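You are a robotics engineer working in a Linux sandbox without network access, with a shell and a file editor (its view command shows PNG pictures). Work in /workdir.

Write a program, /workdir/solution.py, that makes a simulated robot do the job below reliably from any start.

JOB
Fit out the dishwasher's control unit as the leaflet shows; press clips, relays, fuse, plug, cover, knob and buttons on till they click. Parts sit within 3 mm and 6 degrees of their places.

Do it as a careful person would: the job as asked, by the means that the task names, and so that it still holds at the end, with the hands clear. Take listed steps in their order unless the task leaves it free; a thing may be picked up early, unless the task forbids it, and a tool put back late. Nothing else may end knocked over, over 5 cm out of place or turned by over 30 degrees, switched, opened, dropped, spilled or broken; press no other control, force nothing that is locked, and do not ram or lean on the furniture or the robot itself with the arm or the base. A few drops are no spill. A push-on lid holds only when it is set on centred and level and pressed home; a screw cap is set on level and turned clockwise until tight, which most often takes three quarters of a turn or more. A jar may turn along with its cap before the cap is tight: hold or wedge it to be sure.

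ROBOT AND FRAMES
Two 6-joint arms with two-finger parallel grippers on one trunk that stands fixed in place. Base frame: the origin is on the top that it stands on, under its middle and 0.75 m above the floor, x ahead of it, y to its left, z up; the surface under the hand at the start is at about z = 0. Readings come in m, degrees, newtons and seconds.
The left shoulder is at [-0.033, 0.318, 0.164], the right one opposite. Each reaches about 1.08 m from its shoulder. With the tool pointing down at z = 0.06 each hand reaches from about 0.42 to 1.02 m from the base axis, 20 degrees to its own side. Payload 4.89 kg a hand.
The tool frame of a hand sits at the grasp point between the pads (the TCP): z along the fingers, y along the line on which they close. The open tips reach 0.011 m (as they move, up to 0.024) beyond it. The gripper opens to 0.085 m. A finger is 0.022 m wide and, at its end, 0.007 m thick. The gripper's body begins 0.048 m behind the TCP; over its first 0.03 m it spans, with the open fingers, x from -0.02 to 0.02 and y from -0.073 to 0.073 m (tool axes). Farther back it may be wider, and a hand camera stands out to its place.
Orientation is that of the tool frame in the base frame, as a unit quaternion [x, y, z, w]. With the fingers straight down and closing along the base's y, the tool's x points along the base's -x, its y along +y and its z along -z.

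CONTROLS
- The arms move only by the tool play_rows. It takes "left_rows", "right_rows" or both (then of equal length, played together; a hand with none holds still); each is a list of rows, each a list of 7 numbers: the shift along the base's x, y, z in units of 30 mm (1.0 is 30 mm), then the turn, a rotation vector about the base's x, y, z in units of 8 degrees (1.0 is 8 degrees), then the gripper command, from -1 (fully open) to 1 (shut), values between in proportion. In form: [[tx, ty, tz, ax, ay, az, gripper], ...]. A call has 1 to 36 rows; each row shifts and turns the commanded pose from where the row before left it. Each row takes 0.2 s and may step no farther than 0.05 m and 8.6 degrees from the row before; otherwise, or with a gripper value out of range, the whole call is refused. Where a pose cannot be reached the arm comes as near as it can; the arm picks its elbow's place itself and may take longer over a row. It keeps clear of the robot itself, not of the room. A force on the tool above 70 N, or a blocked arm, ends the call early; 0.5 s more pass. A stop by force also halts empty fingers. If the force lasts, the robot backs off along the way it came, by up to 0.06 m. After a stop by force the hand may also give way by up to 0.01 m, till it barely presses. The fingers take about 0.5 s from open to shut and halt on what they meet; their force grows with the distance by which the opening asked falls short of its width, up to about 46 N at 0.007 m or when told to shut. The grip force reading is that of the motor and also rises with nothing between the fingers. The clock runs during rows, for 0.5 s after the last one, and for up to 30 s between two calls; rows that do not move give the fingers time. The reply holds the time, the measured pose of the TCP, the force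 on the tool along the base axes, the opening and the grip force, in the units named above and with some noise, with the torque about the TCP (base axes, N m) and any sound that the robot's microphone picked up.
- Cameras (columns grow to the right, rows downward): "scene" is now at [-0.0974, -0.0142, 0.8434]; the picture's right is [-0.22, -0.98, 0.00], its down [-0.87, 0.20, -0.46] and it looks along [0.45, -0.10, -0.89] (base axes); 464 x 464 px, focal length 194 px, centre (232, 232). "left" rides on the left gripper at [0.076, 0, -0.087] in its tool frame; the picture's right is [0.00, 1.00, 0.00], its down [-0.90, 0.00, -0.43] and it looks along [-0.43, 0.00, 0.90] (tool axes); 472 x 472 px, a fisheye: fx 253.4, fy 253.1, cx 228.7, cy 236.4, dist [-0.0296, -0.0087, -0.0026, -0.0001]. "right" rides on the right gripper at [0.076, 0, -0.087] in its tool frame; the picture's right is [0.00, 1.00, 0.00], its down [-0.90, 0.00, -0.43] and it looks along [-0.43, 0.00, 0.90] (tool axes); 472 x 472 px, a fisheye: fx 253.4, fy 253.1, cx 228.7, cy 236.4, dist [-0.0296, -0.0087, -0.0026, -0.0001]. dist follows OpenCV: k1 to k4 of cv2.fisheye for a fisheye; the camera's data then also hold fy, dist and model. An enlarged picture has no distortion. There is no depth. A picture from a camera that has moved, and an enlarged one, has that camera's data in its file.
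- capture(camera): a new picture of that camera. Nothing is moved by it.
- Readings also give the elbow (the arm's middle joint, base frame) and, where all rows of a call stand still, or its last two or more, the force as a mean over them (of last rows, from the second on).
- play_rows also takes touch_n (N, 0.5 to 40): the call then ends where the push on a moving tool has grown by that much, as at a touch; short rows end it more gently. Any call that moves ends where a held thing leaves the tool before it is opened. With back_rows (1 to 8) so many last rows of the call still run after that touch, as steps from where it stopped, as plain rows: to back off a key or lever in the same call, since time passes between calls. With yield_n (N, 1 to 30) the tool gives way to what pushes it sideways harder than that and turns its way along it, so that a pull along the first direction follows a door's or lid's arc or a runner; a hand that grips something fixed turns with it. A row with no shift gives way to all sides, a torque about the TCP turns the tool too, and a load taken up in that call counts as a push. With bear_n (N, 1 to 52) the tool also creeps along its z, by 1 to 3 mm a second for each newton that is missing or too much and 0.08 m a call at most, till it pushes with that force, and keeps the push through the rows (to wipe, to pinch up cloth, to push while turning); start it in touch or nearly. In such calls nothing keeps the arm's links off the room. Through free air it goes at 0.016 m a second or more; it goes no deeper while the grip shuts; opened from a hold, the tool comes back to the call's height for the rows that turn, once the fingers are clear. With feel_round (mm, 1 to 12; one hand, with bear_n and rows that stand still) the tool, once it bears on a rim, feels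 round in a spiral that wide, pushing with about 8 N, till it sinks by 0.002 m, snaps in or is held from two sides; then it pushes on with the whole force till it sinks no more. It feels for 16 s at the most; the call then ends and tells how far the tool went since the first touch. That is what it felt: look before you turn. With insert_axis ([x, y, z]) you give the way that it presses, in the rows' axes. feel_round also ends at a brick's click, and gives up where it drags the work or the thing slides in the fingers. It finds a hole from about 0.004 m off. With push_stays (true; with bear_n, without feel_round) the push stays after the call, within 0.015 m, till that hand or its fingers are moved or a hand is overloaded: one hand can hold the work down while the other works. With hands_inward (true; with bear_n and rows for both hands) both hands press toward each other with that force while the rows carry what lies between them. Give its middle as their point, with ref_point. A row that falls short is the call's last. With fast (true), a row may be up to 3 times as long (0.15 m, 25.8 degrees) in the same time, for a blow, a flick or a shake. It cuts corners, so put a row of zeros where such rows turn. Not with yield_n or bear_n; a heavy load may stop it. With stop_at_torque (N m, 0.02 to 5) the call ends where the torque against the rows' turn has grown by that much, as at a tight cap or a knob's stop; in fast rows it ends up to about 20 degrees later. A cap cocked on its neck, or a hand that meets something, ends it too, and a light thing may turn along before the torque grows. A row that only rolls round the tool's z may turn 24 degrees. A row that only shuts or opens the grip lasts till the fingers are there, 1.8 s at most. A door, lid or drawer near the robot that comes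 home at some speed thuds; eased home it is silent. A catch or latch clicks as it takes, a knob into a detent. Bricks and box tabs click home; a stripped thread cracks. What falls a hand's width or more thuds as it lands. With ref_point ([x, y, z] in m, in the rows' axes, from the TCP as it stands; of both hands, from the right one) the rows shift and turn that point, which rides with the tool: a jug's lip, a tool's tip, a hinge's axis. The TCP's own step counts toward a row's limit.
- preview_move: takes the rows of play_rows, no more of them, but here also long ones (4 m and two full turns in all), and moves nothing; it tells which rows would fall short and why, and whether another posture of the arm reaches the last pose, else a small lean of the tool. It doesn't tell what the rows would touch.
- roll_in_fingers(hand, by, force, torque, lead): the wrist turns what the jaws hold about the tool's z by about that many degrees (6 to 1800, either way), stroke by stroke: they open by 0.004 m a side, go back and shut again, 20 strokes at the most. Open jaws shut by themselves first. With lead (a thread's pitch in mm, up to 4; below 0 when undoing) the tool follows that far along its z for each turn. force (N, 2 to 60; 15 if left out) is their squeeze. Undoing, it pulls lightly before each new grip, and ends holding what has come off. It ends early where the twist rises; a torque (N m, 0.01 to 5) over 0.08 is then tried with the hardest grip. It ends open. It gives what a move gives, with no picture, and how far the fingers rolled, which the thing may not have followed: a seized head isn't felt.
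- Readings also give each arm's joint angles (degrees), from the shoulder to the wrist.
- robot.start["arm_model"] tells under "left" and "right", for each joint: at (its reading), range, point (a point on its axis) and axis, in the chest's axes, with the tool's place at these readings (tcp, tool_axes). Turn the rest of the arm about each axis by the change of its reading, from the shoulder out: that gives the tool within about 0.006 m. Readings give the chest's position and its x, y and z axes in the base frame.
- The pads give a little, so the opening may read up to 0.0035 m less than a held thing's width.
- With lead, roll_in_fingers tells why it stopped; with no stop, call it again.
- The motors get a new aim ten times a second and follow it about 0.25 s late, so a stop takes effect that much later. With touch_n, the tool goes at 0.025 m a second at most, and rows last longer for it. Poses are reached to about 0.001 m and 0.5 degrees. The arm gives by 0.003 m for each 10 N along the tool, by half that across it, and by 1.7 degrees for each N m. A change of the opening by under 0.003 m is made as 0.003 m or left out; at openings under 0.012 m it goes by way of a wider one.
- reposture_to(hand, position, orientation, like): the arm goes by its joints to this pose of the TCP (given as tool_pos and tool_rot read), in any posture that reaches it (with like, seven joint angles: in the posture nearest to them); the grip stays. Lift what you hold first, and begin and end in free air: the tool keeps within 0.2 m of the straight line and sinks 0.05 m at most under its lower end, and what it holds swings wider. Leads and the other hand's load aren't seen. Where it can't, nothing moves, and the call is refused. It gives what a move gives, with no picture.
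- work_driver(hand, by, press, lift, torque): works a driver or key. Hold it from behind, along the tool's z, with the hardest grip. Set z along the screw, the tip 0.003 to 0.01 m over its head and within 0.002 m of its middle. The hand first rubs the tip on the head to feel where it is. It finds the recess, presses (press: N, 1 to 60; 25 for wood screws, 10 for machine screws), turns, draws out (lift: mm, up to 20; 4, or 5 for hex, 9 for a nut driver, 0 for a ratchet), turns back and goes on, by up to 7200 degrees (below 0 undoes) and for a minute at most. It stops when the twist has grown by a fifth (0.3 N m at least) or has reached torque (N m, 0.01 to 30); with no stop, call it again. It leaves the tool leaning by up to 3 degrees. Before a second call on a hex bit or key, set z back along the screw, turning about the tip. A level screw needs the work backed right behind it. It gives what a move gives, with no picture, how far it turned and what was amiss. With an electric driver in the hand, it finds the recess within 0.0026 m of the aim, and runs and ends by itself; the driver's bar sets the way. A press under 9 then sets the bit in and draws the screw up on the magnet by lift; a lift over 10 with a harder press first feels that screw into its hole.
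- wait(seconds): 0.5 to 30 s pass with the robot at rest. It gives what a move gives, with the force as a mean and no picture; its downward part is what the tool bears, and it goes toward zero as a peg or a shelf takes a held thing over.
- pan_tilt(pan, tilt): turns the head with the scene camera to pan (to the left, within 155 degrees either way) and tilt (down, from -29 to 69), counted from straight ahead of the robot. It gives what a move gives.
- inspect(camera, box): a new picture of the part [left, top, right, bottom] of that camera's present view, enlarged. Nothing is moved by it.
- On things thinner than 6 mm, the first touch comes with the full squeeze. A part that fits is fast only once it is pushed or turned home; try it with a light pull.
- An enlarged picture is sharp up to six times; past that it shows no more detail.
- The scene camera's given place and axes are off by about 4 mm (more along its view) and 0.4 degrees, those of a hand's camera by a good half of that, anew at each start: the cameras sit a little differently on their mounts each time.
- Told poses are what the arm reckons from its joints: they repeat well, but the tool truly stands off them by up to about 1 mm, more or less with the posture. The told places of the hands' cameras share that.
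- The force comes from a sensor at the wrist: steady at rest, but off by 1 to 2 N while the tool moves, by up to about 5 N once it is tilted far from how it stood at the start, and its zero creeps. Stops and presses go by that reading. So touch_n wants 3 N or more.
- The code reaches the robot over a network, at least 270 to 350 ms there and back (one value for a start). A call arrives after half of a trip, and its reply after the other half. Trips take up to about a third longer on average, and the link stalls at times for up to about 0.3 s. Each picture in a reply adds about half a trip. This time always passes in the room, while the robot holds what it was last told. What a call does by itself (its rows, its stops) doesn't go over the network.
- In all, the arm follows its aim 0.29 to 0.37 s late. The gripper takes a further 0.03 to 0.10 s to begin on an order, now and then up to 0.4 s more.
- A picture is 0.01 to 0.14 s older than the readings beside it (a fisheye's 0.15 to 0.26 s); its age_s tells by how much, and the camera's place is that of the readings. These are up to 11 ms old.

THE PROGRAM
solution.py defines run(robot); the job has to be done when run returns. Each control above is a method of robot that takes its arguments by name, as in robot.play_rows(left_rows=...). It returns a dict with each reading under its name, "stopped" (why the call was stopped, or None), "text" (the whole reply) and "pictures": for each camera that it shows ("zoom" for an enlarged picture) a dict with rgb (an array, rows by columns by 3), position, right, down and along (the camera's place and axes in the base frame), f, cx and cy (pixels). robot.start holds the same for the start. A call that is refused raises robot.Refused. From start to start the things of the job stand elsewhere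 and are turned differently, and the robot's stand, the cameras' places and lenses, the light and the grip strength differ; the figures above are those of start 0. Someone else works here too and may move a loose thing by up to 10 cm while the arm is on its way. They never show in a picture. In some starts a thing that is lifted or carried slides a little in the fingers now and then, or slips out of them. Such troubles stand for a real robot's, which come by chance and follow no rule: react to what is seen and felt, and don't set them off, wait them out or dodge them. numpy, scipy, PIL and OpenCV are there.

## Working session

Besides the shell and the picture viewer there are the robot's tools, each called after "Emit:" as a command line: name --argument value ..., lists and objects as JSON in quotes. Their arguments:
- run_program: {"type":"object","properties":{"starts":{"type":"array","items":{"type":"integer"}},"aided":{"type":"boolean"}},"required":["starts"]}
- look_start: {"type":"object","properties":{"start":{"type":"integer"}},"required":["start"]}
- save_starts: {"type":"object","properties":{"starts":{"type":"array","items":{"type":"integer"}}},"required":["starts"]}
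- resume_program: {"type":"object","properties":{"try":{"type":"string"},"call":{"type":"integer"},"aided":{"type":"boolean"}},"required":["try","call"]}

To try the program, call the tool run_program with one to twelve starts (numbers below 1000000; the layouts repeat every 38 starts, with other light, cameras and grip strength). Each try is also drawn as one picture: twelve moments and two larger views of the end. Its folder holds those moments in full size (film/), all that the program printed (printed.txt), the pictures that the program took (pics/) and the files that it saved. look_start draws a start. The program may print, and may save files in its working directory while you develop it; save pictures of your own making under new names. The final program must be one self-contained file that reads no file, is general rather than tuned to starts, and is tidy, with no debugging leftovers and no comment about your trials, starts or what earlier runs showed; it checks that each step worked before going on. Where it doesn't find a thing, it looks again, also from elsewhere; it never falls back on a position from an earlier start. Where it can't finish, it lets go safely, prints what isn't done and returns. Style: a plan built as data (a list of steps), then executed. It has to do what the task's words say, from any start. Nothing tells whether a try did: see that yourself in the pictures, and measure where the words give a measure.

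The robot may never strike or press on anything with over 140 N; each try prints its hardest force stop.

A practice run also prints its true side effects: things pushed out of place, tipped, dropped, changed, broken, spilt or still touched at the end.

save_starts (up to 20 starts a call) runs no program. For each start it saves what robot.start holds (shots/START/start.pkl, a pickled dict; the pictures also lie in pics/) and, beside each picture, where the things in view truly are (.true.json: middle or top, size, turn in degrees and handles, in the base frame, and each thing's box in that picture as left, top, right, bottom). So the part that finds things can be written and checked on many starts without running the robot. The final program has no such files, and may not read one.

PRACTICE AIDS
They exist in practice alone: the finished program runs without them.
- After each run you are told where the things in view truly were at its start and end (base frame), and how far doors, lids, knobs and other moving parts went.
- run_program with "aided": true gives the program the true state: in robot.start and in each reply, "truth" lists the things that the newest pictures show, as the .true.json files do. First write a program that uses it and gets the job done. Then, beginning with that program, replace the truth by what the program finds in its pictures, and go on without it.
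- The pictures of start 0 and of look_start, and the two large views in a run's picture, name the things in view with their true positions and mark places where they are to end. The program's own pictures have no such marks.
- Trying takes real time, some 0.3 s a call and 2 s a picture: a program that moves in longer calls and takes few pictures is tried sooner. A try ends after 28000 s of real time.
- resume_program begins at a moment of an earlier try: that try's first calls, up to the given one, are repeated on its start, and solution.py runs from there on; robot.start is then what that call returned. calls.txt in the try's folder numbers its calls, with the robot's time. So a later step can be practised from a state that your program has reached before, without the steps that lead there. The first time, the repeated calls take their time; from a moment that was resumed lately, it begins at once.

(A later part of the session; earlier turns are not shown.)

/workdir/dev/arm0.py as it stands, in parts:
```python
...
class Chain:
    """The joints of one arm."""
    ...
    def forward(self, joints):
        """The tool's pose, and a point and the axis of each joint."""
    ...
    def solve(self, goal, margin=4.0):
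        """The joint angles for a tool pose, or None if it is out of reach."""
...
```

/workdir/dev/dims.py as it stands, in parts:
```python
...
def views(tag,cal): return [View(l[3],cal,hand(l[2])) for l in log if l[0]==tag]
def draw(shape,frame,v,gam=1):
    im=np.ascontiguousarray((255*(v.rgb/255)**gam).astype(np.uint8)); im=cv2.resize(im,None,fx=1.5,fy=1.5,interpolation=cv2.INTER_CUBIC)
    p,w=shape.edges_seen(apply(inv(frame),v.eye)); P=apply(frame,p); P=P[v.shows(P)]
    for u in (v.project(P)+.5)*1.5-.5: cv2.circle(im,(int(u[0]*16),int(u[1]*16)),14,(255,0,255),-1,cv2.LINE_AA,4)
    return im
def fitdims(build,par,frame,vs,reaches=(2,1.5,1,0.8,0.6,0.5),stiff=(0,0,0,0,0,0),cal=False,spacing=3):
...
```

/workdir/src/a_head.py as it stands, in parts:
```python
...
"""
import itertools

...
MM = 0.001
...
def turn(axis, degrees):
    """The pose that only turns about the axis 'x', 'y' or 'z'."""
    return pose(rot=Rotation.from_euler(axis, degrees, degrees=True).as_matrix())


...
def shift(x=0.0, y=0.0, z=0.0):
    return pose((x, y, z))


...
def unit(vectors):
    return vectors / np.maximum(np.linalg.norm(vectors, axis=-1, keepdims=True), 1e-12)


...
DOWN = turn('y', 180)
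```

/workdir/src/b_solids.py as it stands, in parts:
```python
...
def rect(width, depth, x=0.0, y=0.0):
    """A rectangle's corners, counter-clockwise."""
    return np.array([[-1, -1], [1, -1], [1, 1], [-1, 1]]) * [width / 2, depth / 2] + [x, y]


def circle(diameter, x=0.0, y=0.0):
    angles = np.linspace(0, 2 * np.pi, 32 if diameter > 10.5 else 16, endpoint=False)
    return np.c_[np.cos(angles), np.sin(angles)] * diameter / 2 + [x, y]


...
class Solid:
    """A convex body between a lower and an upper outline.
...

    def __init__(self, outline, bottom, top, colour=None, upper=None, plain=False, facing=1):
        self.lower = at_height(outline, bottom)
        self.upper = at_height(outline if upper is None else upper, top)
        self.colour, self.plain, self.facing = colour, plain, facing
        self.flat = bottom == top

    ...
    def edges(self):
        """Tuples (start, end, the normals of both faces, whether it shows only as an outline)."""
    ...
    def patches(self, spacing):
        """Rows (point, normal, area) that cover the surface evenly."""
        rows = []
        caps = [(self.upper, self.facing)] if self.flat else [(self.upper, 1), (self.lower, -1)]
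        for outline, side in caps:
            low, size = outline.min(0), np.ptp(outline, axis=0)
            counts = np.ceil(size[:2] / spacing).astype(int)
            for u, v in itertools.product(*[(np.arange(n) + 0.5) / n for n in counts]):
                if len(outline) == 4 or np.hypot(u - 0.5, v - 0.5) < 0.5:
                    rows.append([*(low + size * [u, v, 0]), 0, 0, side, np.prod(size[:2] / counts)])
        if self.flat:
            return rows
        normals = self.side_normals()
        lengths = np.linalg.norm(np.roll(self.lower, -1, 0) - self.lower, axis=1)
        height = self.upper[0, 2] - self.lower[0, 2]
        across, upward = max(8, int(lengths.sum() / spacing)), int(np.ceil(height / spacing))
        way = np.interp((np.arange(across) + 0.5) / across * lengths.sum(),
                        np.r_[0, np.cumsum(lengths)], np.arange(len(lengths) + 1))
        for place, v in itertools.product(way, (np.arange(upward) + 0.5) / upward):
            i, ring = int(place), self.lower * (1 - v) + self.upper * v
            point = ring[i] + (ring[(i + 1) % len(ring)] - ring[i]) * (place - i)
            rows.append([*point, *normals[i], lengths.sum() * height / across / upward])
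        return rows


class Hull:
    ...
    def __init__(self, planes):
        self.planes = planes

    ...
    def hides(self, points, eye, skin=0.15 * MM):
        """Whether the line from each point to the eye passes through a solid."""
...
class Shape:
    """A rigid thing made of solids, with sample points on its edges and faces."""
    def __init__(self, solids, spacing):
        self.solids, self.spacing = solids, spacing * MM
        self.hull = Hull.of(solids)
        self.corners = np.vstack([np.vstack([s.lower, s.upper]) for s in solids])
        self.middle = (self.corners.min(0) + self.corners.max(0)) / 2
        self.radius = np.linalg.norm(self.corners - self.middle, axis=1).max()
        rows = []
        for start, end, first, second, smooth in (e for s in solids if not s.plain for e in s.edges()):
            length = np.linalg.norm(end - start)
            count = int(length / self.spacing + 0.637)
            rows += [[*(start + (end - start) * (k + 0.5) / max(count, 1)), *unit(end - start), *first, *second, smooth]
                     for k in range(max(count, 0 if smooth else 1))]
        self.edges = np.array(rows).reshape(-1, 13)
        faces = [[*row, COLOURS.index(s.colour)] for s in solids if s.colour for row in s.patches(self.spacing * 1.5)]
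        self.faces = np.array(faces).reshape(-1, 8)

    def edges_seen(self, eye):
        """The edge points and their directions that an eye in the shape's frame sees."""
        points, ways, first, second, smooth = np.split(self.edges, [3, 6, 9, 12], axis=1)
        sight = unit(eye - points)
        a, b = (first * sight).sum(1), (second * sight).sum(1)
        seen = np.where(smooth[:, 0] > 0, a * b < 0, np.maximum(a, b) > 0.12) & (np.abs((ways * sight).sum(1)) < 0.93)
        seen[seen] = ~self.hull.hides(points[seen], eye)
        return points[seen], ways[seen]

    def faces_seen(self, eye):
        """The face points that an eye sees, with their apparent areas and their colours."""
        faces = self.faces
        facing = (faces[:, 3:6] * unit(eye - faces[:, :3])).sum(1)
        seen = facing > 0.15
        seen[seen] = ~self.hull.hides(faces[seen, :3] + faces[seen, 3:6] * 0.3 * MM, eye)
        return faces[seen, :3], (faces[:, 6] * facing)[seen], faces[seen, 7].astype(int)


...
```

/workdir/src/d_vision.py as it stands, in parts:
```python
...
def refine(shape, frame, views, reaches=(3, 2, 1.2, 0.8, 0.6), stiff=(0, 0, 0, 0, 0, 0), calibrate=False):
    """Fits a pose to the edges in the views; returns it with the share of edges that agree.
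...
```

View /workdir/v/a.png

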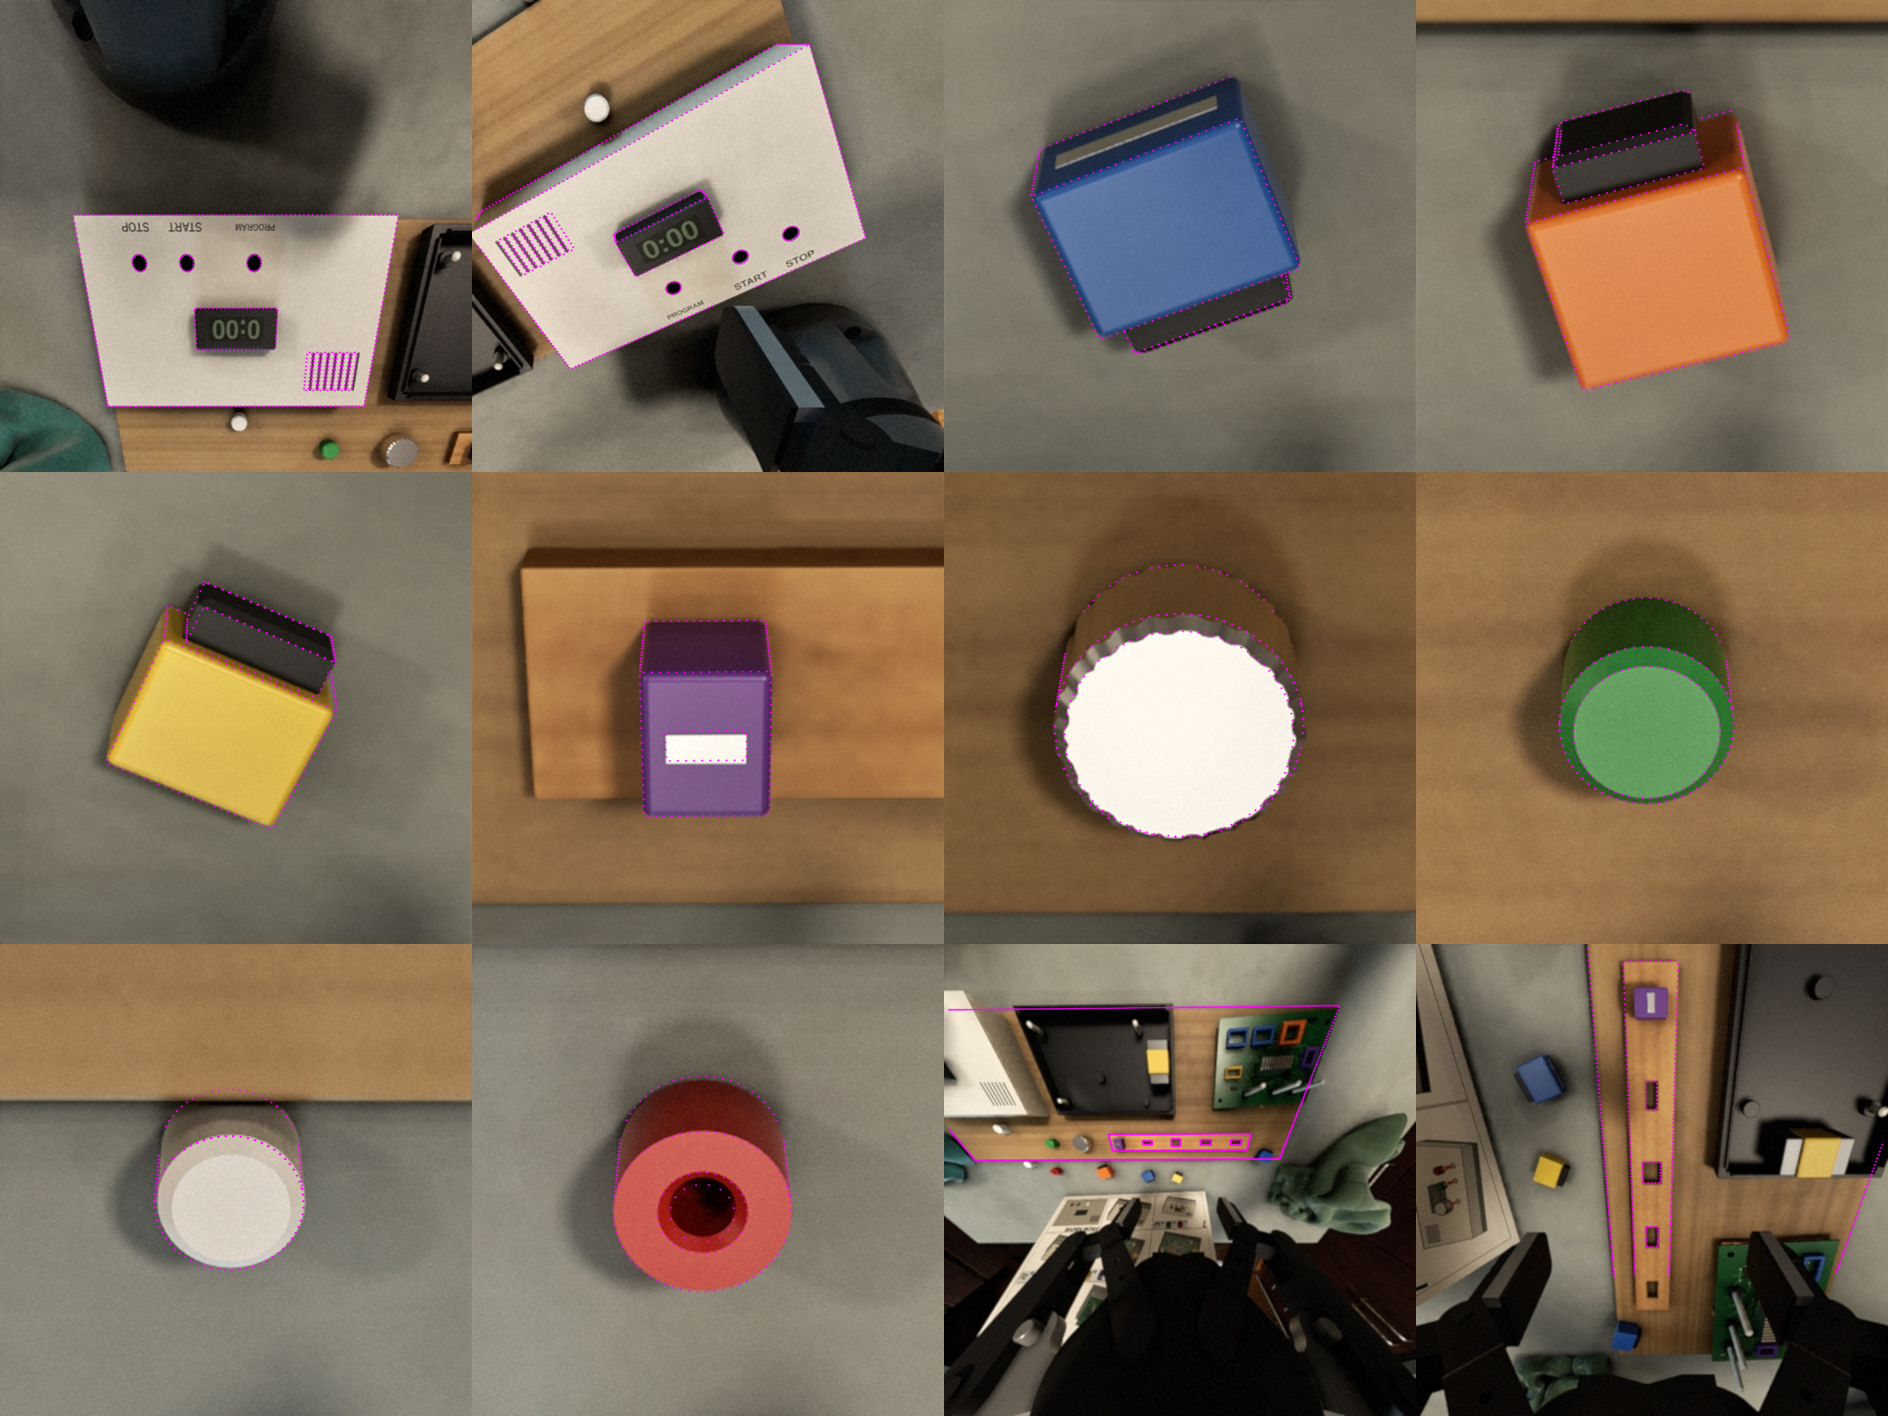

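```bash
cd /workdir && cat > dev/d_card.py <<'E'
import sys; sys.path.insert(0,'/workdir/dev')
from dims import *
cal=np.load('/workdir/dev/calL.npy')
vs=views('card',cal)
def card(p):
    S=[Solid(rect(p['W'],p['D']),p['u'],p['t'])]
    for n in 'abofp': S+=[Solid(rect(p[n+'w'],p[n+'d'],p[n+'x'],p[n+'y']),p['t'],p['sz']),Solid(rect(p[n+'w']-p[n+'i'],p[n+'d']-p[n+'j'],p[n+'x'],p[n+'y']),p['sz'],p['sz'])]
    S.append(Solid(rect(p['hw'],p['hd'],p['hx'],p['hy']),p['t'],p['hz']))
    for n in '123':
        S+=[Solid(rect(p['bw'+'_'],p['bw_'],p['s'+n],p['sy']),p['t'],p['bz']),Solid(circle(p['sd'],p['s'+n],p['sy']),p['bz'],p['top'])]
    for a,b in((-1,-1),(1,-1),(1,1)): S.append(Solid(circle(p['od_'],a*p['ox_'],b*p['oy_']),p['t'],p['t']))
    return S
par=dict(W=170,D=112,u=1,t=5,sz=11.5,hw=44,hd=14,hx=0,hy=-5,hz=26,bw_=12,s1=-30,s2=18,s3=52,sy=-38,bz=11,sd=6.4,top=53,od_=7,ox_=74,oy_=44)
for n,q in dict(a=(30,19,-58,32,5,5),b=(30,19,-20,32,5,5),o=(30,23,22,32,9,5),f=(26,15,-58,-8,5,5),p=(18,22,60,4,6,6)).items(): par.update(zip([n+k for k in 'wdxyij'],q))
fr=shift(0.263,0.145,0.017)@turn('z',93)
fr,ag=refine(Shape(card(par),3),fr,vs,stiff=(0,0,10,0,0,0))
sh,fr=fitdims(card,par,fr,vs,stiff=(0,0,10,0,0,0),reaches=(1.5,1,1,.8,.6,.5),spacing=2)
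cv2.imwrite('/workdir/v/a.png',np.vstack([np.hstack([cv2.resize(np.uint8(255*(vs[i].rgb/255)**.7),None,fx=1.5,fy=1.5,interpolation=cv2.INTER_CUBIC),draw(sh,fr,vs[i],.7)]) for i in (16,11)])[:,:,::-1])
E
python dev/d_card.py
```

```text
{'W': 169.01, 'D': 111.48, 'u': 2.03, 't': 2.98, 'sz': 9.76, 'hw': 43.78, 'hd': 14.11, 'hx': 0.02, 'hy': -4.9, 'hz': 24.0, 'bw_': 11.57, 's1': -29.99, 's2': 17.99, 's3': 51.9, 'sy': -37.8, 'bz': 9.6, 'sd': 6.37, 'top': 52.71, 'od_': 7.02, 'ox_': 73.82, 'oy_': 43.89, 'aw': 29.87, 'ad': 19.0, 'ax': -57.87, 'ay': 32.09, 'ai': 5.31, 'aj': 6.36, 'bw': 29.82, 'bd': 18.94, 'bx': -19.94, 'by': 32.09, 'bi': 5.25, 'bj': 6.35, 'ow': 29.9, 'od': 23.05, 'ox': 21.98, 'oy': 32.07, 'oi': 9.21, 'oj': 6.42, 'fw': 25.97, 'fd': 15.22, 'fx': -57.83, 'fy': -7.81, 'fi': 6.63, 'fj': 8.05, 'pw': 17.88, 'pd': 21.87, 'px': 59.88, 'py': 4.04, 'pi': 5.25, 'pj': 5.26} agree 0.81
 at [262.035 145.225  16.997] [ 0.172 -0.087 92.896]
```

View /workdir/v/a.png

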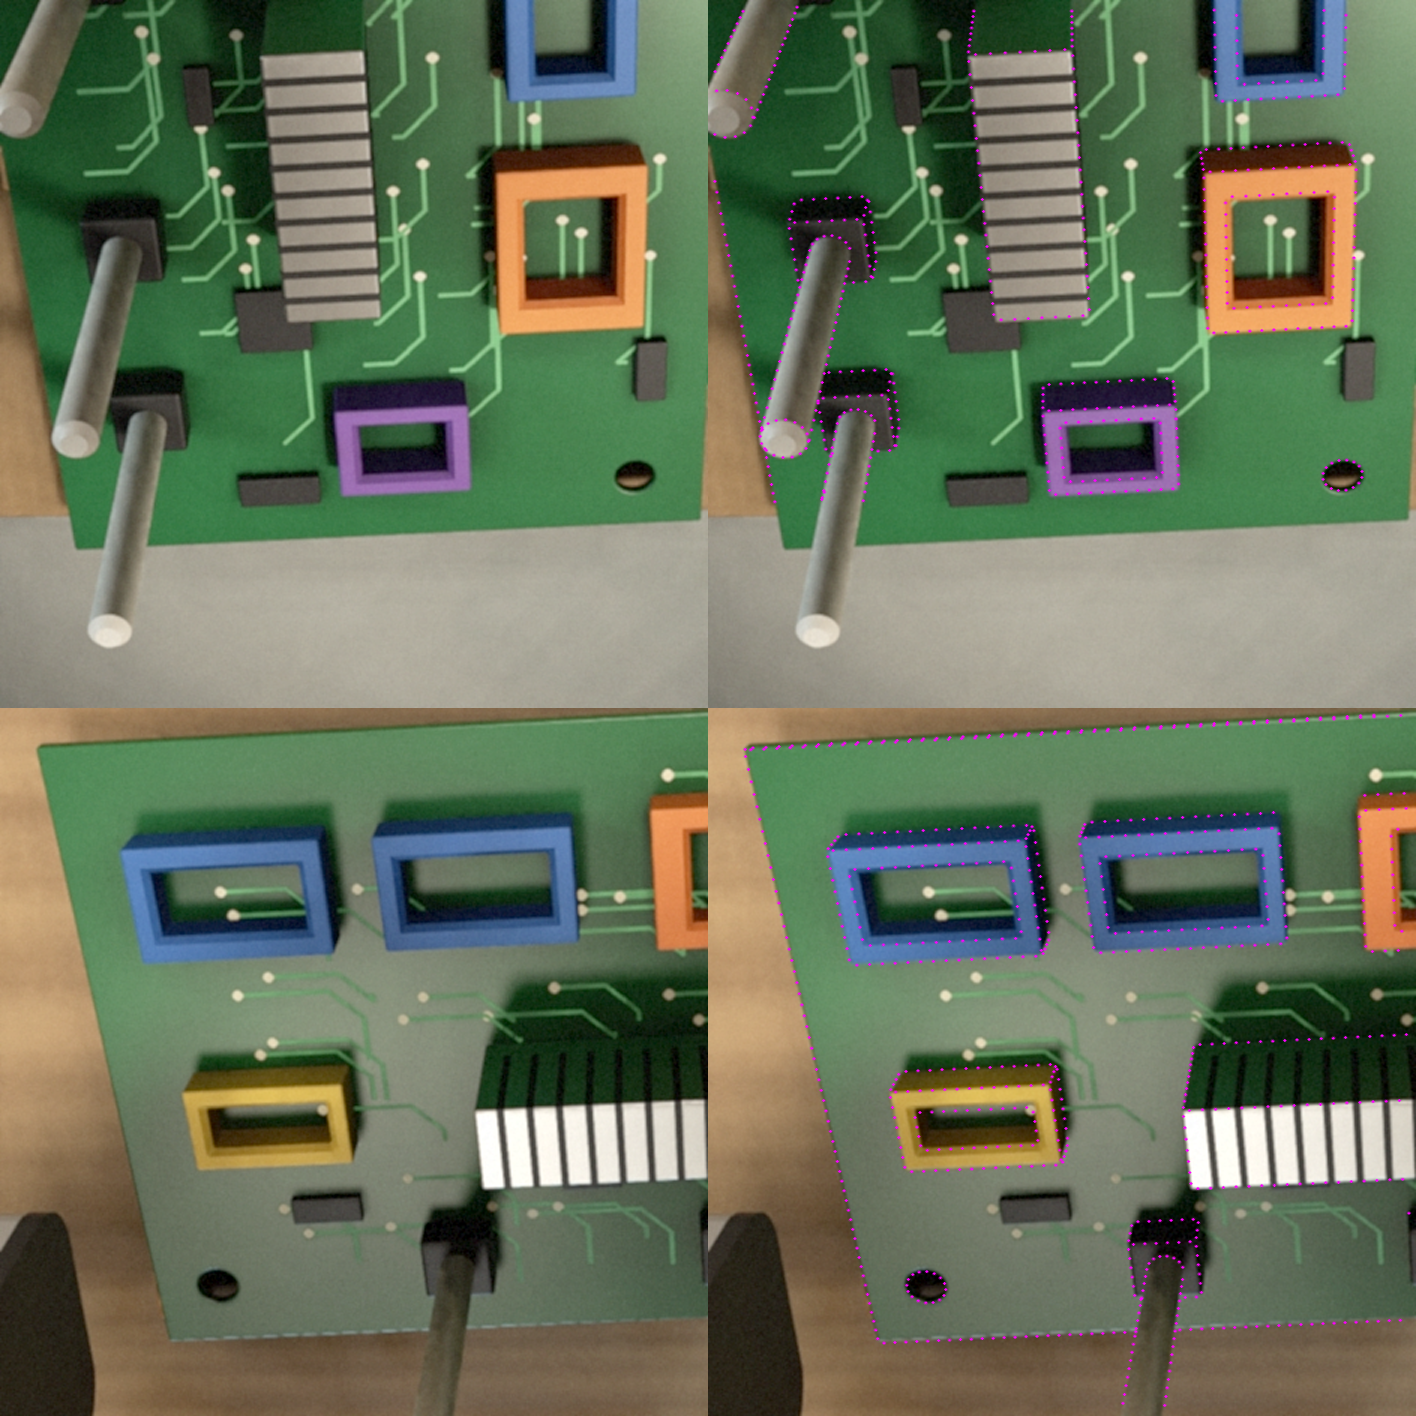

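```bash
cd /workdir && python - <<'E'
s=open('src/b_solids.py').read()
s=s.replace('''    def __init__(self, outline, bottom, top, colour=None, upper=None, plain=False, facing=1):''','''    def __init__(self, outline, bottom, top, colour=None, upper=None, plain=False, facing=1, rounding=0.0):''')
s=s.replace('''        self.colour, self.plain, self.facing = colour, plain, facing
''','''        self.colour, self.plain, self.facing, self.rounding = colour, plain, facing, rounding * MM
''')
old=s[s.index("        rows = []\n        for start, end, first"):s.index("        faces = [[*row")]
new='''        rows = []
        for solid in (s for s in solids if not s.plain):
            for start, end, first, second, smooth in solid.edges():
                count = max(int(np.linalg.norm(end - start) / self.spacing + 0.637), 0 if smooth else 1)
                rows += [[*(start + (end - start) * (k + 0.5) / count), *unit(end - start), *first, *second,
                          smooth, solid.rounding] for k in range(count)]
        self.edges = np.array(rows).reshape(-1, 14)
'''
s=s.replace(old,new)
old=s[s.index("        points, ways, first, second, smooth = np.split"):s.index("    def faces_seen")]
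new='''        points, ways, first, second, smooth, rounding = np.split(self.edges, [3, 6, 9, 12, 13], axis=1)
        sight = unit(eye - points)
        a, b, along = ((vectors * sight).sum(1, keepdims=True) for vectors in (first, second, ways))
        seen = (np.where(smooth > 0, a * b < 0, np.maximum(a, b) > 0.12) & (np.abs(along) < 0.93))[:, 0]
        seen[seen] = ~self.hull.hides(points[seen], eye)
        outward = unit(np.where(a * b < 0, first * np.abs(b) + second * np.abs(a), first + second))
        return (points + rounding * (outward - first - second))[seen], ways[seen]

'''
s=s.replace(old,new)
open('src/b_solids.py','w').write(s)
E
cat > dev/d_small.py <<'E'
import sys; sys.path.insert(0,'/workdir/dev')
from dims import *
calL=np.load('/workdir/dev/calL.npy')
for n,(w,d,h,fw,fd),c,yaw in (('blue',(28,17,28,22,10),(.469,-.082,.0085),-68),('orange',(28,21,31,18,14),(.452,-.188,.0105),105),('fuse',(24,13,25,18,7),(.471,-.008,.0065),65)):
  for r in (0,0.8,1.2,1.6):
    def relay(p): return [Solid(rect(p['w'],p['d']),p['f'],p['h'],rounding=r),Solid(rect(p['fw'],p['fd']),1,p['f']),Solid(rect(p['fw']-2,p['fd']-2),0,1,upper=rect(p['fw'],p['fd']),plain=False)]
    vs=views(n,calL); best=None
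    for s in (1,-1):
        par=dict(w=w,d=d,h=h,f=6,fw=fw,fd=fd)
        fr=shift(*c)@turn('z',yaw)@turn('x',90*s)@shift(z=-h/2000)
        fr,ag=refine(Shape(relay(par),1),fr,vs)
        if best is None or ag>best[0]: best=ag,fr
    print(n,r,round(best[0],3),best[1][:3,3]*1000,end=' ')
    import io,contextlib
    with contextlib.redirect_stdout(io.StringIO()) as f:
      import dims
      t=dims.Shape
      sh,fr=fitdims(relay,par,best[1],vs,reaches=(1,.7,.5,.4),spacing=1)
    print(f.getvalue().split('\n')[0])
E
python dev/d_small.py; python - <<'E'
import pickle,numpy as np,cv2
T=pickle.load(open('/workdir/truth.pkl','rb'))
def poly(t,m=0):
    a=np.radians(t['yaw']);R=np.array([[np.cos(a),-np.sin(a)],[np.sin(a),np.cos(a)]])
    return (np.array([[-1,-1],[1,-1],[1,1],[-1,1]])*(np.array(t['size'][:2])/2+m))@R.T+t['centre'][:2]
col={'housing':(40,40,40),'card':(0,140,0),'cover':(255,255,255),'clip':(255,255,255),'blue':(255,60,0),'orange':(0,120,255),'fuse':(0,230,255),'plug':(200,0,160),'knob':(190,190,190),'green':(0,255,0),'red':(0,0,255),'leaflet':(220,220,200),'board':(80,130,180)}
ims=[]
for k in range(38):
    im=np.full((200,330,3),120,np.uint8)
    px=lambda p:np.int32(np.c_[(0.45-p[:,1])*300,(0.70-p[:,0])*300])
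    for t in sorted(T[k],key=lambda t:-np.prod(t.get('size',[0,0])[:2])):
        if 'size' not in t:
            if 'corners' in t: cv2.polylines(im,[px(np.array(t['corners']))],True,(100,100,0))
            continue
        c=[v for n,v in col.items() if n in t['name']]
        cv2.fillPoly(im,[px(poly(t))],c[0] if c else (0,90,0))
    cv2.putText(im,str(k),(3,15),0,.5,(0,0,0)); ims.append(im)
ims+=[ims[0]*0]*4
cv2.imwrite('/workdir/v/a.png',np.vstack([np.hstack(ims[i:i+6]) for i in range(0,42,6)]))
E
```

```text
blue 0 0.778 [481.022 -76.378   8.303] {'w': 27.62, 'd': 15.74, 'h': 27.76, 'f': 5.9, 'fw': 21.98, 'fd': 10.58} agree 0.88
blue 0.8 0.859 [481.001 -76.516   8.446] {'w': 27.8, 'd': 16.7, 'h': 27.94, 'f': 5.9, 'fw': 21.96, 'fd': 10.24} agree 0.9
blue 1.2 0.885 [480.97  -76.528   8.45 ] {'w': 27.99, 'd': 16.99, 'h': 27.99, 'f': 5.87, 'fw': 21.95, 'fd': 10.22} agree 0.92
blue 1.6 0.883 [480.923 -76.527   8.42 ] {'w': 28.16, 'd': 17.19, 'h': 28.04, 'f': 5.83, 'fw': 21.95, 'fd': 10.25} agree 0.92
orange 0 0.851 [ 436.179 -191.722   10.176] {'w': 27.73, 'd': 19.63, 'h': 30.94, 'f': 5.97, 'fw': 18.01, 'fd': 13.82} agree 0.91
orange 0.8 0.902 [ 436.197 -191.66    10.474] {'w': 28.19, 'd': 19.8, 'h': 31.03, 'f': 5.93, 'fw': 18.06, 'fd': 13.92} agree 0.92
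orange 1.2 0.915 [ 436.204 -191.679   10.584] {'w': 28.34, 'd': 20.1, 'h': 31.06, 'f': 5.97, 'fw': 18.04, 'fd': 13.8} agree 0.91
orange 1.6 0.902 [ 436.217 -191.653   10.636] {'w': 28.22, 'd': 20.96, 'h': 31.05, 'f': 5.95, 'fw': 18.04, 'fd': 13.63} agree 0.92
fuse 0 0.799 [458.083  -2.635   6.543] {'w': 23.87, 'd': 11.54, 'h': 25.03, 'f': 6.01, 'fw': 18.95, 'fd': 6.9} agree 0.88
fuse 0.8 0.837 [458.202  -2.559   6.535] {'w': 24.17, 'd': 11.87, 'h': 25.07, 'f': 5.96, 'fw': 18.95, 'fd': 7.12} agree 0.9
fuse 1.2 0.848 [458.167  -2.707   6.593] {'w': 24.18, 'd': 12.76, 'h': 25.04, 'f': 5.97, 'fw': 18.94, 'fd': 6.99} agree 0.89
fuse 1.6 0.849 [458.158  -2.774   6.568] {'w': 24.18, 'd': 13.08, 'h': 25.1, 'f': 5.96, 'fw': 18.98, 'fd': 7.08} agree 0.9
```

View /workdir/v/a.png

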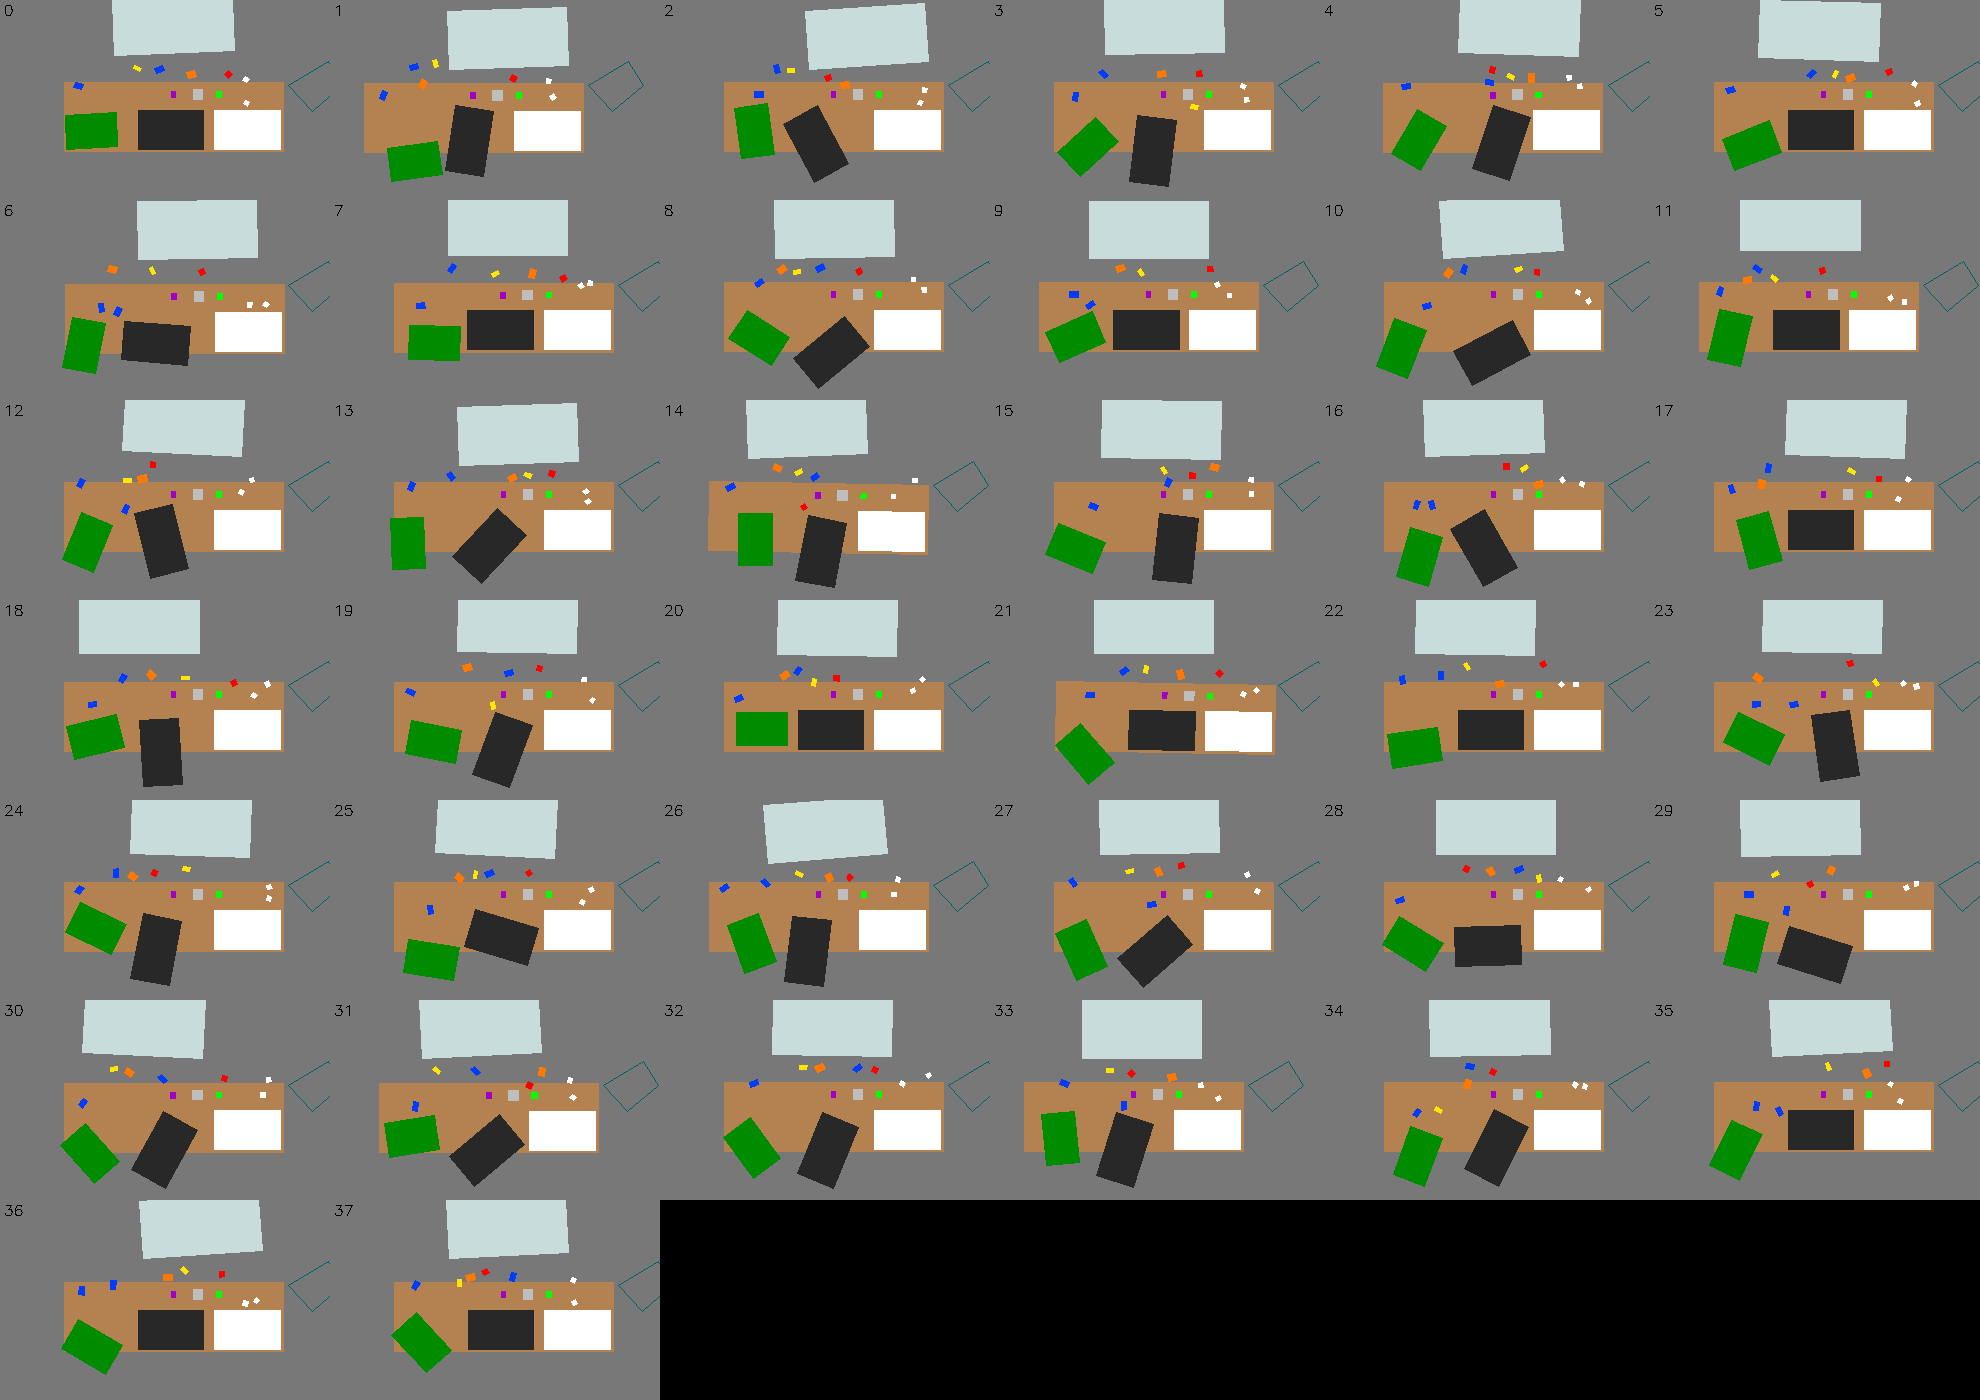

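```bash
cd /workdir && cat > src/c_shapes.py <<'E'


# ------------------------------------------------------------------ shapes

PINS = [(-74, -44), (74, -44), (74, 44)]
SHAFTS = {'knob': (-30, -38), 'green button': (18, -38), 'red button': (52, -38)}
SOCKETS = {  # middle, outside, mouth, colour
    'first blue relay': ((-58, 32), (30, 19), (24.6, 12.6), 'blue'),
    'second blue relay': ((-20, 32), (30, 19), (24.6, 12.6), 'blue'),
    'orange relay': ((22, 32), (30, 23), (20.6, 16.6), 'orange'),
    'fuse': ((-58, -8), (26, 15), (21.6, 9.6), 'yellow'),
    'plug': ((60, 4), (18, 22), (12.6, 16.6), 'purple'),
}
CARD_IN_HOUSING = shift(17 * MM, 0, 15 * MM)
COVER_ON_HOUSING = shift(z=20 * MM)
HOUSING_ON_BOARD = shift(-10 * MM, -42 * MM, 9 * MM)


def peg(middle, bottom, top, colour=None):
    """A pin or a shaft with its tapered tip."""
    return [Solid(circle(6.4, *middle), bottom, top - 1.5),
            Solid(circle(6.4, *middle), top - 1.5, top, colour, upper=circle(3.4, *middle), plain=True)]


def board_shape():
    slots = [(-249.3, 23, 11), (-184.5, 23, 11), (-119.7, 19, 15), (-58, 20, 8)]
    return Shape([Solid(rect(730, 230), 0, 9, 'wood'), Solid(rect(300, 34, -128, 75.5), 9, 17, 'wood')]
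                 + [Solid(rect(width, depth, x, 75.5), 17, 17) for x, width, depth in slots]
                 + [Solid(rect(12, 124, x, -42), 9, 17) for x in (-275, -205)], 8)


def leaflet_shape():
    return Shape([Solid(rect(398, 193), 0, 265, upper=rect(398, 40, 0, 76.5))], 10)


def housing_shape():
    solids = [Solid(rect(220, 130), 0, 4, 'black', plain=True),
              Solid(rect(27.5, 47, -86.8), 4, 35, rounding=0.5),
              Solid(rect(30, 25.5, -86.8), 4, 37.7, 'yellow', rounding=1.0)]
    for side in (-1, 1):
        solids += [Solid(rect(220, 6, 0, side * 62), 0, 20), Solid(rect(6, 130, side * 107), 0, 20),
                   Solid(rect(202, 2, 0, side * 60), 20, 26, upper=rect(202, 0.8, 0, side * 59.8)),
                   Solid(rect(2, 112, side * 105), 20, 26, upper=rect(0.8, 112, side * 104.8))]
    solids += [Solid(circle(11.6, x + 17, y), 4, 15) for x, y in PINS + [(-74, 44), (0, 10)]]
    return Shape(solids + [solid for x, y in PINS for solid in peg((x + 17, y), 15, 28)], 3)


def card_shape():
    solids = [Solid(rect(170, 112), 0, 2.6, 'green'), Solid(rect(44, 14, 0, -5), 2.6, 24)]
    for middle, outside, mouth, colour in SOCKETS.values():
        solids += [Solid(rect(*outside, *middle), 2.6, 9.6, colour), Solid(rect(*mouth, *middle), 9.6, 9.6)]
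    for middle in SHAFTS.values():
        solids += [Solid(rect(12, 12, *middle), 2.6, 9.6, 'black', rounding=0.6)] + peg(middle, 9.6, 53.6)
    return Shape(solids + [Solid(circle(7, *middle), 2.6, 2.6) for middle in PINS], 3)


def cover_shape():
    return Shape([Solid(rect(220, 130), 0, 38, 'white'), Solid(rect(60, 28, 0, 5), 38, 52.5, 'black', rounding=1.3)]
                 + [Solid(circle(10, x + 17, y), 38, 38) for x, y in SHAFTS.values()]
                 + [Solid(rect(2, 30, x, 37), 38, 38) for x in range(-98, -61, 6)], 3)


class Block(Shape):
    """A relay, the fuse or the plug: a rounded body on a black foot."""
    FOOT = 6 * MM
    is_round = False

    def __init__(self, size, foot, colour):
        width, depth, height = size
        super().__init__([Solid(rect(width, depth), 6, height, colour, rounding=1.3),
                          Solid(rect(*foot), 1, 6, 'black'),
                          Solid(rect(foot[0] - 2, foot[1] - 2), 0, 1, 'black', upper=rect(*foot)),
                          Solid(rect(width - 6, 4), height, height)], 1.2)
        self.size, self.colour = np.array(size) * MM, colour


class Cap(Shape):
    """A clip, a button or the knob: a round body with a bore from below."""
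    FOOT = 0.0
    is_round = True

    def __init__(self, diameter, height, colour):
        super().__init__([Solid(circle(diameter), 0, height - 1.5, colour),
                          Solid(circle(diameter), height - 1.5, height, colour, upper=circle(diameter - 3)),
                          Solid(circle(9.2), 0, 0, facing=-1), Solid(circle(6.4), 0, 0, facing=-1)], 1.0)
        self.size, self.colour = np.array([diameter, diameter, height]) * MM, colour


def tip_reach(opening):
    """How far the finger tips stand beyond the TCP."""
    return -0.03315 + np.sqrt(0.05715 ** 2 - (opening / 2 - 0.0057) ** 2)


@functools.cache
def _hand_shape(opening):
    half, tip, knuckle = opening / 2, tip_reach(opening * MM) / MM, 63 + 0.12 * opening

    def span(width, inner, outer):
        return rect(width, outer - inner, 0, side * (inner + outer) / 2)

    solids = [Solid(rect(40, 2 * knuckle), -85, -48), Solid(rect(76, 90), -300, -85),
              Solid(rect(70, 36, 66), -120, -82), Solid(rect(26, 50, -42), -124, -84)]
    for side in (-1, 1):
        solids += [Solid(span(22, half, half + 7.5), tip - 9, tip),
                   Solid(span(27, half, half + 31), tip - 45, tip - 9, upper=span(22, half, half + 12)),
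                   Solid(span(38, 0, knuckle), -60, tip - 45, upper=span(30, half - 3, half + 31))]
    return Shape(solids, 5)


def hand_shape(opening):
    """The gripper with its camera and wrist, in the tool's frame."""
    return _hand_shape(int(round(opening / MM)))
E
sed -i 's/^import itertools/import functools\nimport itertools/' src/a_head.py
python - <<'E'
import pickle,sys
sys.path.insert(0,'/workdir/dev')
from arm0 import *
s=pickle.load(open('/workdir/shots/0/start.pkl','rb'))
print({k:(v if k!='rgb' else 0) for k,v in s['pictures']['left'].items()})
print([k for k in s])
c=Chain(s['arm_model']['left'],np.array(s['chest position']))
print(c.low,c.high,c.zero)
for T in (shift(.3,.1,.03)@DOWN, shift(.3,.1,.03)@turn('z',0)@turn('y',60)@DOWN):
    q=c.solve(T); t,p,a=c.forward(q); print(q);print(np.c_[p,a])
E
grep -n "sound\|click" -r runs/006_start0/printed.txt | head -3; head -c 1500 runs/006_start0/calls.txt
```

```text
{'position': array([ 0.3082, -0.0572,  0.4473]), 'right': array([0.0007, 1.    , 0.0006]), 'down': array([ 0.9037, -0.0009,  0.4283]), 'along': array([ 0.4283,  0.0003, -0.9037]), 'f': 253.4, 'cx': 228.7, 'cy': 236.4, 'fy': 253.1, 'dist': array([-0.0296, -0.0087, -0.0026, -0.0001]), 'model': 'fisheye', 'age_s': 0.182, 'rgb': 0}
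['stopped', 'text', 'clock', 'left_tool_pos', 'left_tool_rot', 'left_force', 'left_ft_torque', 'left_finger_gap', 'left_finger_force', 'left_joint angles', 'left_elbow', 'right_tool_pos', 'right_tool_rot', 'right_force', 'right_ft_torque', 'right_finger_gap', 'right_finger_force', 'right_joint angles', 'right_elbow', 'chest position', 'chest axes', 'head pan, tilt', 'pictures', 'arm_model']
[-170.  -95.    2.  -66. -170. -175.] [170. 112. 164. 273. 170. 175.] [42.47  9.5  77.67 87.12 90.   42.52]
[ 33.5718   5.8414 137.578  143.4057  89.9944  33.576 ]
[[ 0.0601  0.4201  0.164   0.      0.     -1.    ]
 [-0.0162  0.3051  0.164   0.5531  0.8331  0.    ]
 [ 0.0922  0.3904  0.5868  0.5531  0.8331  0.    ]
 [ 0.2869  0.2611  0.272  -0.5531 -0.8331 -0.    ]
 [ 0.2167  0.1553  0.272   0.8331 -0.5531  0.    ]
 [ 0.2999  0.1001  0.1721 -0.     -0.      1.    ]]
[ 21.3917  31.2364 106.7876  79.8132  71.5756  11.0844]
[[ 0.0601  0.4201  0.164   0.      0.     -1.    ]
 [ 0.0097  0.2916  0.164   0.3648  0.9311  0.    ]
 [ 0.2627  0.3332  0.5274  0.3648  0.9311 -0.    ]
 [ 0.5069  0.2375  0.236  -0.3648 -0.9311 -0.    ]
 [ 0.4605  0.1192  0.236   0.4907 -0.1923 -0.8498]
 [ 0.423   0.1001  0.1011  0.866   0.      0.5   ]]
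1 2.0 s play_rows
2 5.4 s play_rows
3 5.7 s capture
4 6.2 s inspect
5 6.7 s inspect
6 7.2 s inspect
7 9.7 s play_rows
8 10.0 s capture
9 10.5 s inspect
10 11.0 s inspect
11 11.4 s inspect
12 15.4 s play_rows
13 15.7 s capture
14 16.1 s inspect
15 16.6 s inspect
16 17.1 s inspect
17 19.6 s play_rows
18 19.9 s capture
19 20.4 s inspect
20 20.9 s inspect
21 21.4 s inspect
22 24.5 s play_rows
23 24.8 s capture
24 25.3 s inspect
25 25.8 s inspect
26 26.2 s inspect
27 28.0 s play_rows
28 28.3 s capture
29 28.8 s inspect
30 29.2 s inspect
31 29.7 s inspect
32 31.1 s play_rows
33 31.4 s capture
34 31.9 s inspect
35 32.3 s inspect
36 32.8 s inspect
37 34.1 s play_rows
38 34.5 s capture
39 34.9 s inspect
40 35.4 s inspect
41 35.9 s inspect
42 37.2 s play_rows
43 38.4 s play_rows
44 38.7 s capture
45 39.2 s inspect
46 39.6 s inspect
47 40.1 s inspect
48 45.7 s play_rows
49 46.0 s capture
50 46.4 s inspect
51 46.9 s inspect
52 47.4 s inspect
53 50.1 s play_rows
54 50.5 s capture
55 50.9 s inspect
56 51.4 s inspect
57 51.9 s inspect
58 55.8 s play_rows
59 56.1 s capture
60 56.6 s inspect
61 57.1 s inspect
62 57.5 s inspect
63 61.5 s play_rows
64 61.8 s capture
65 62.3 s inspect
66 62.8 s inspect
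67 63.2 s inspect
68 66.4 s play_rows
69 69.5 s play_rows
70 69.9 s capture
71 70.3 s inspect
72 70.8 s inspect
73 74.8 s play_rows
74 75.1 s capture
75 75.5 s inspect
76 76.0 s inspect
77 78.6 s play_rows
78 78.9 s capture
79 79.3 s inspect
80 79.8 s inspect
81 85.8 s play_rows
82 86.1 s capture
```

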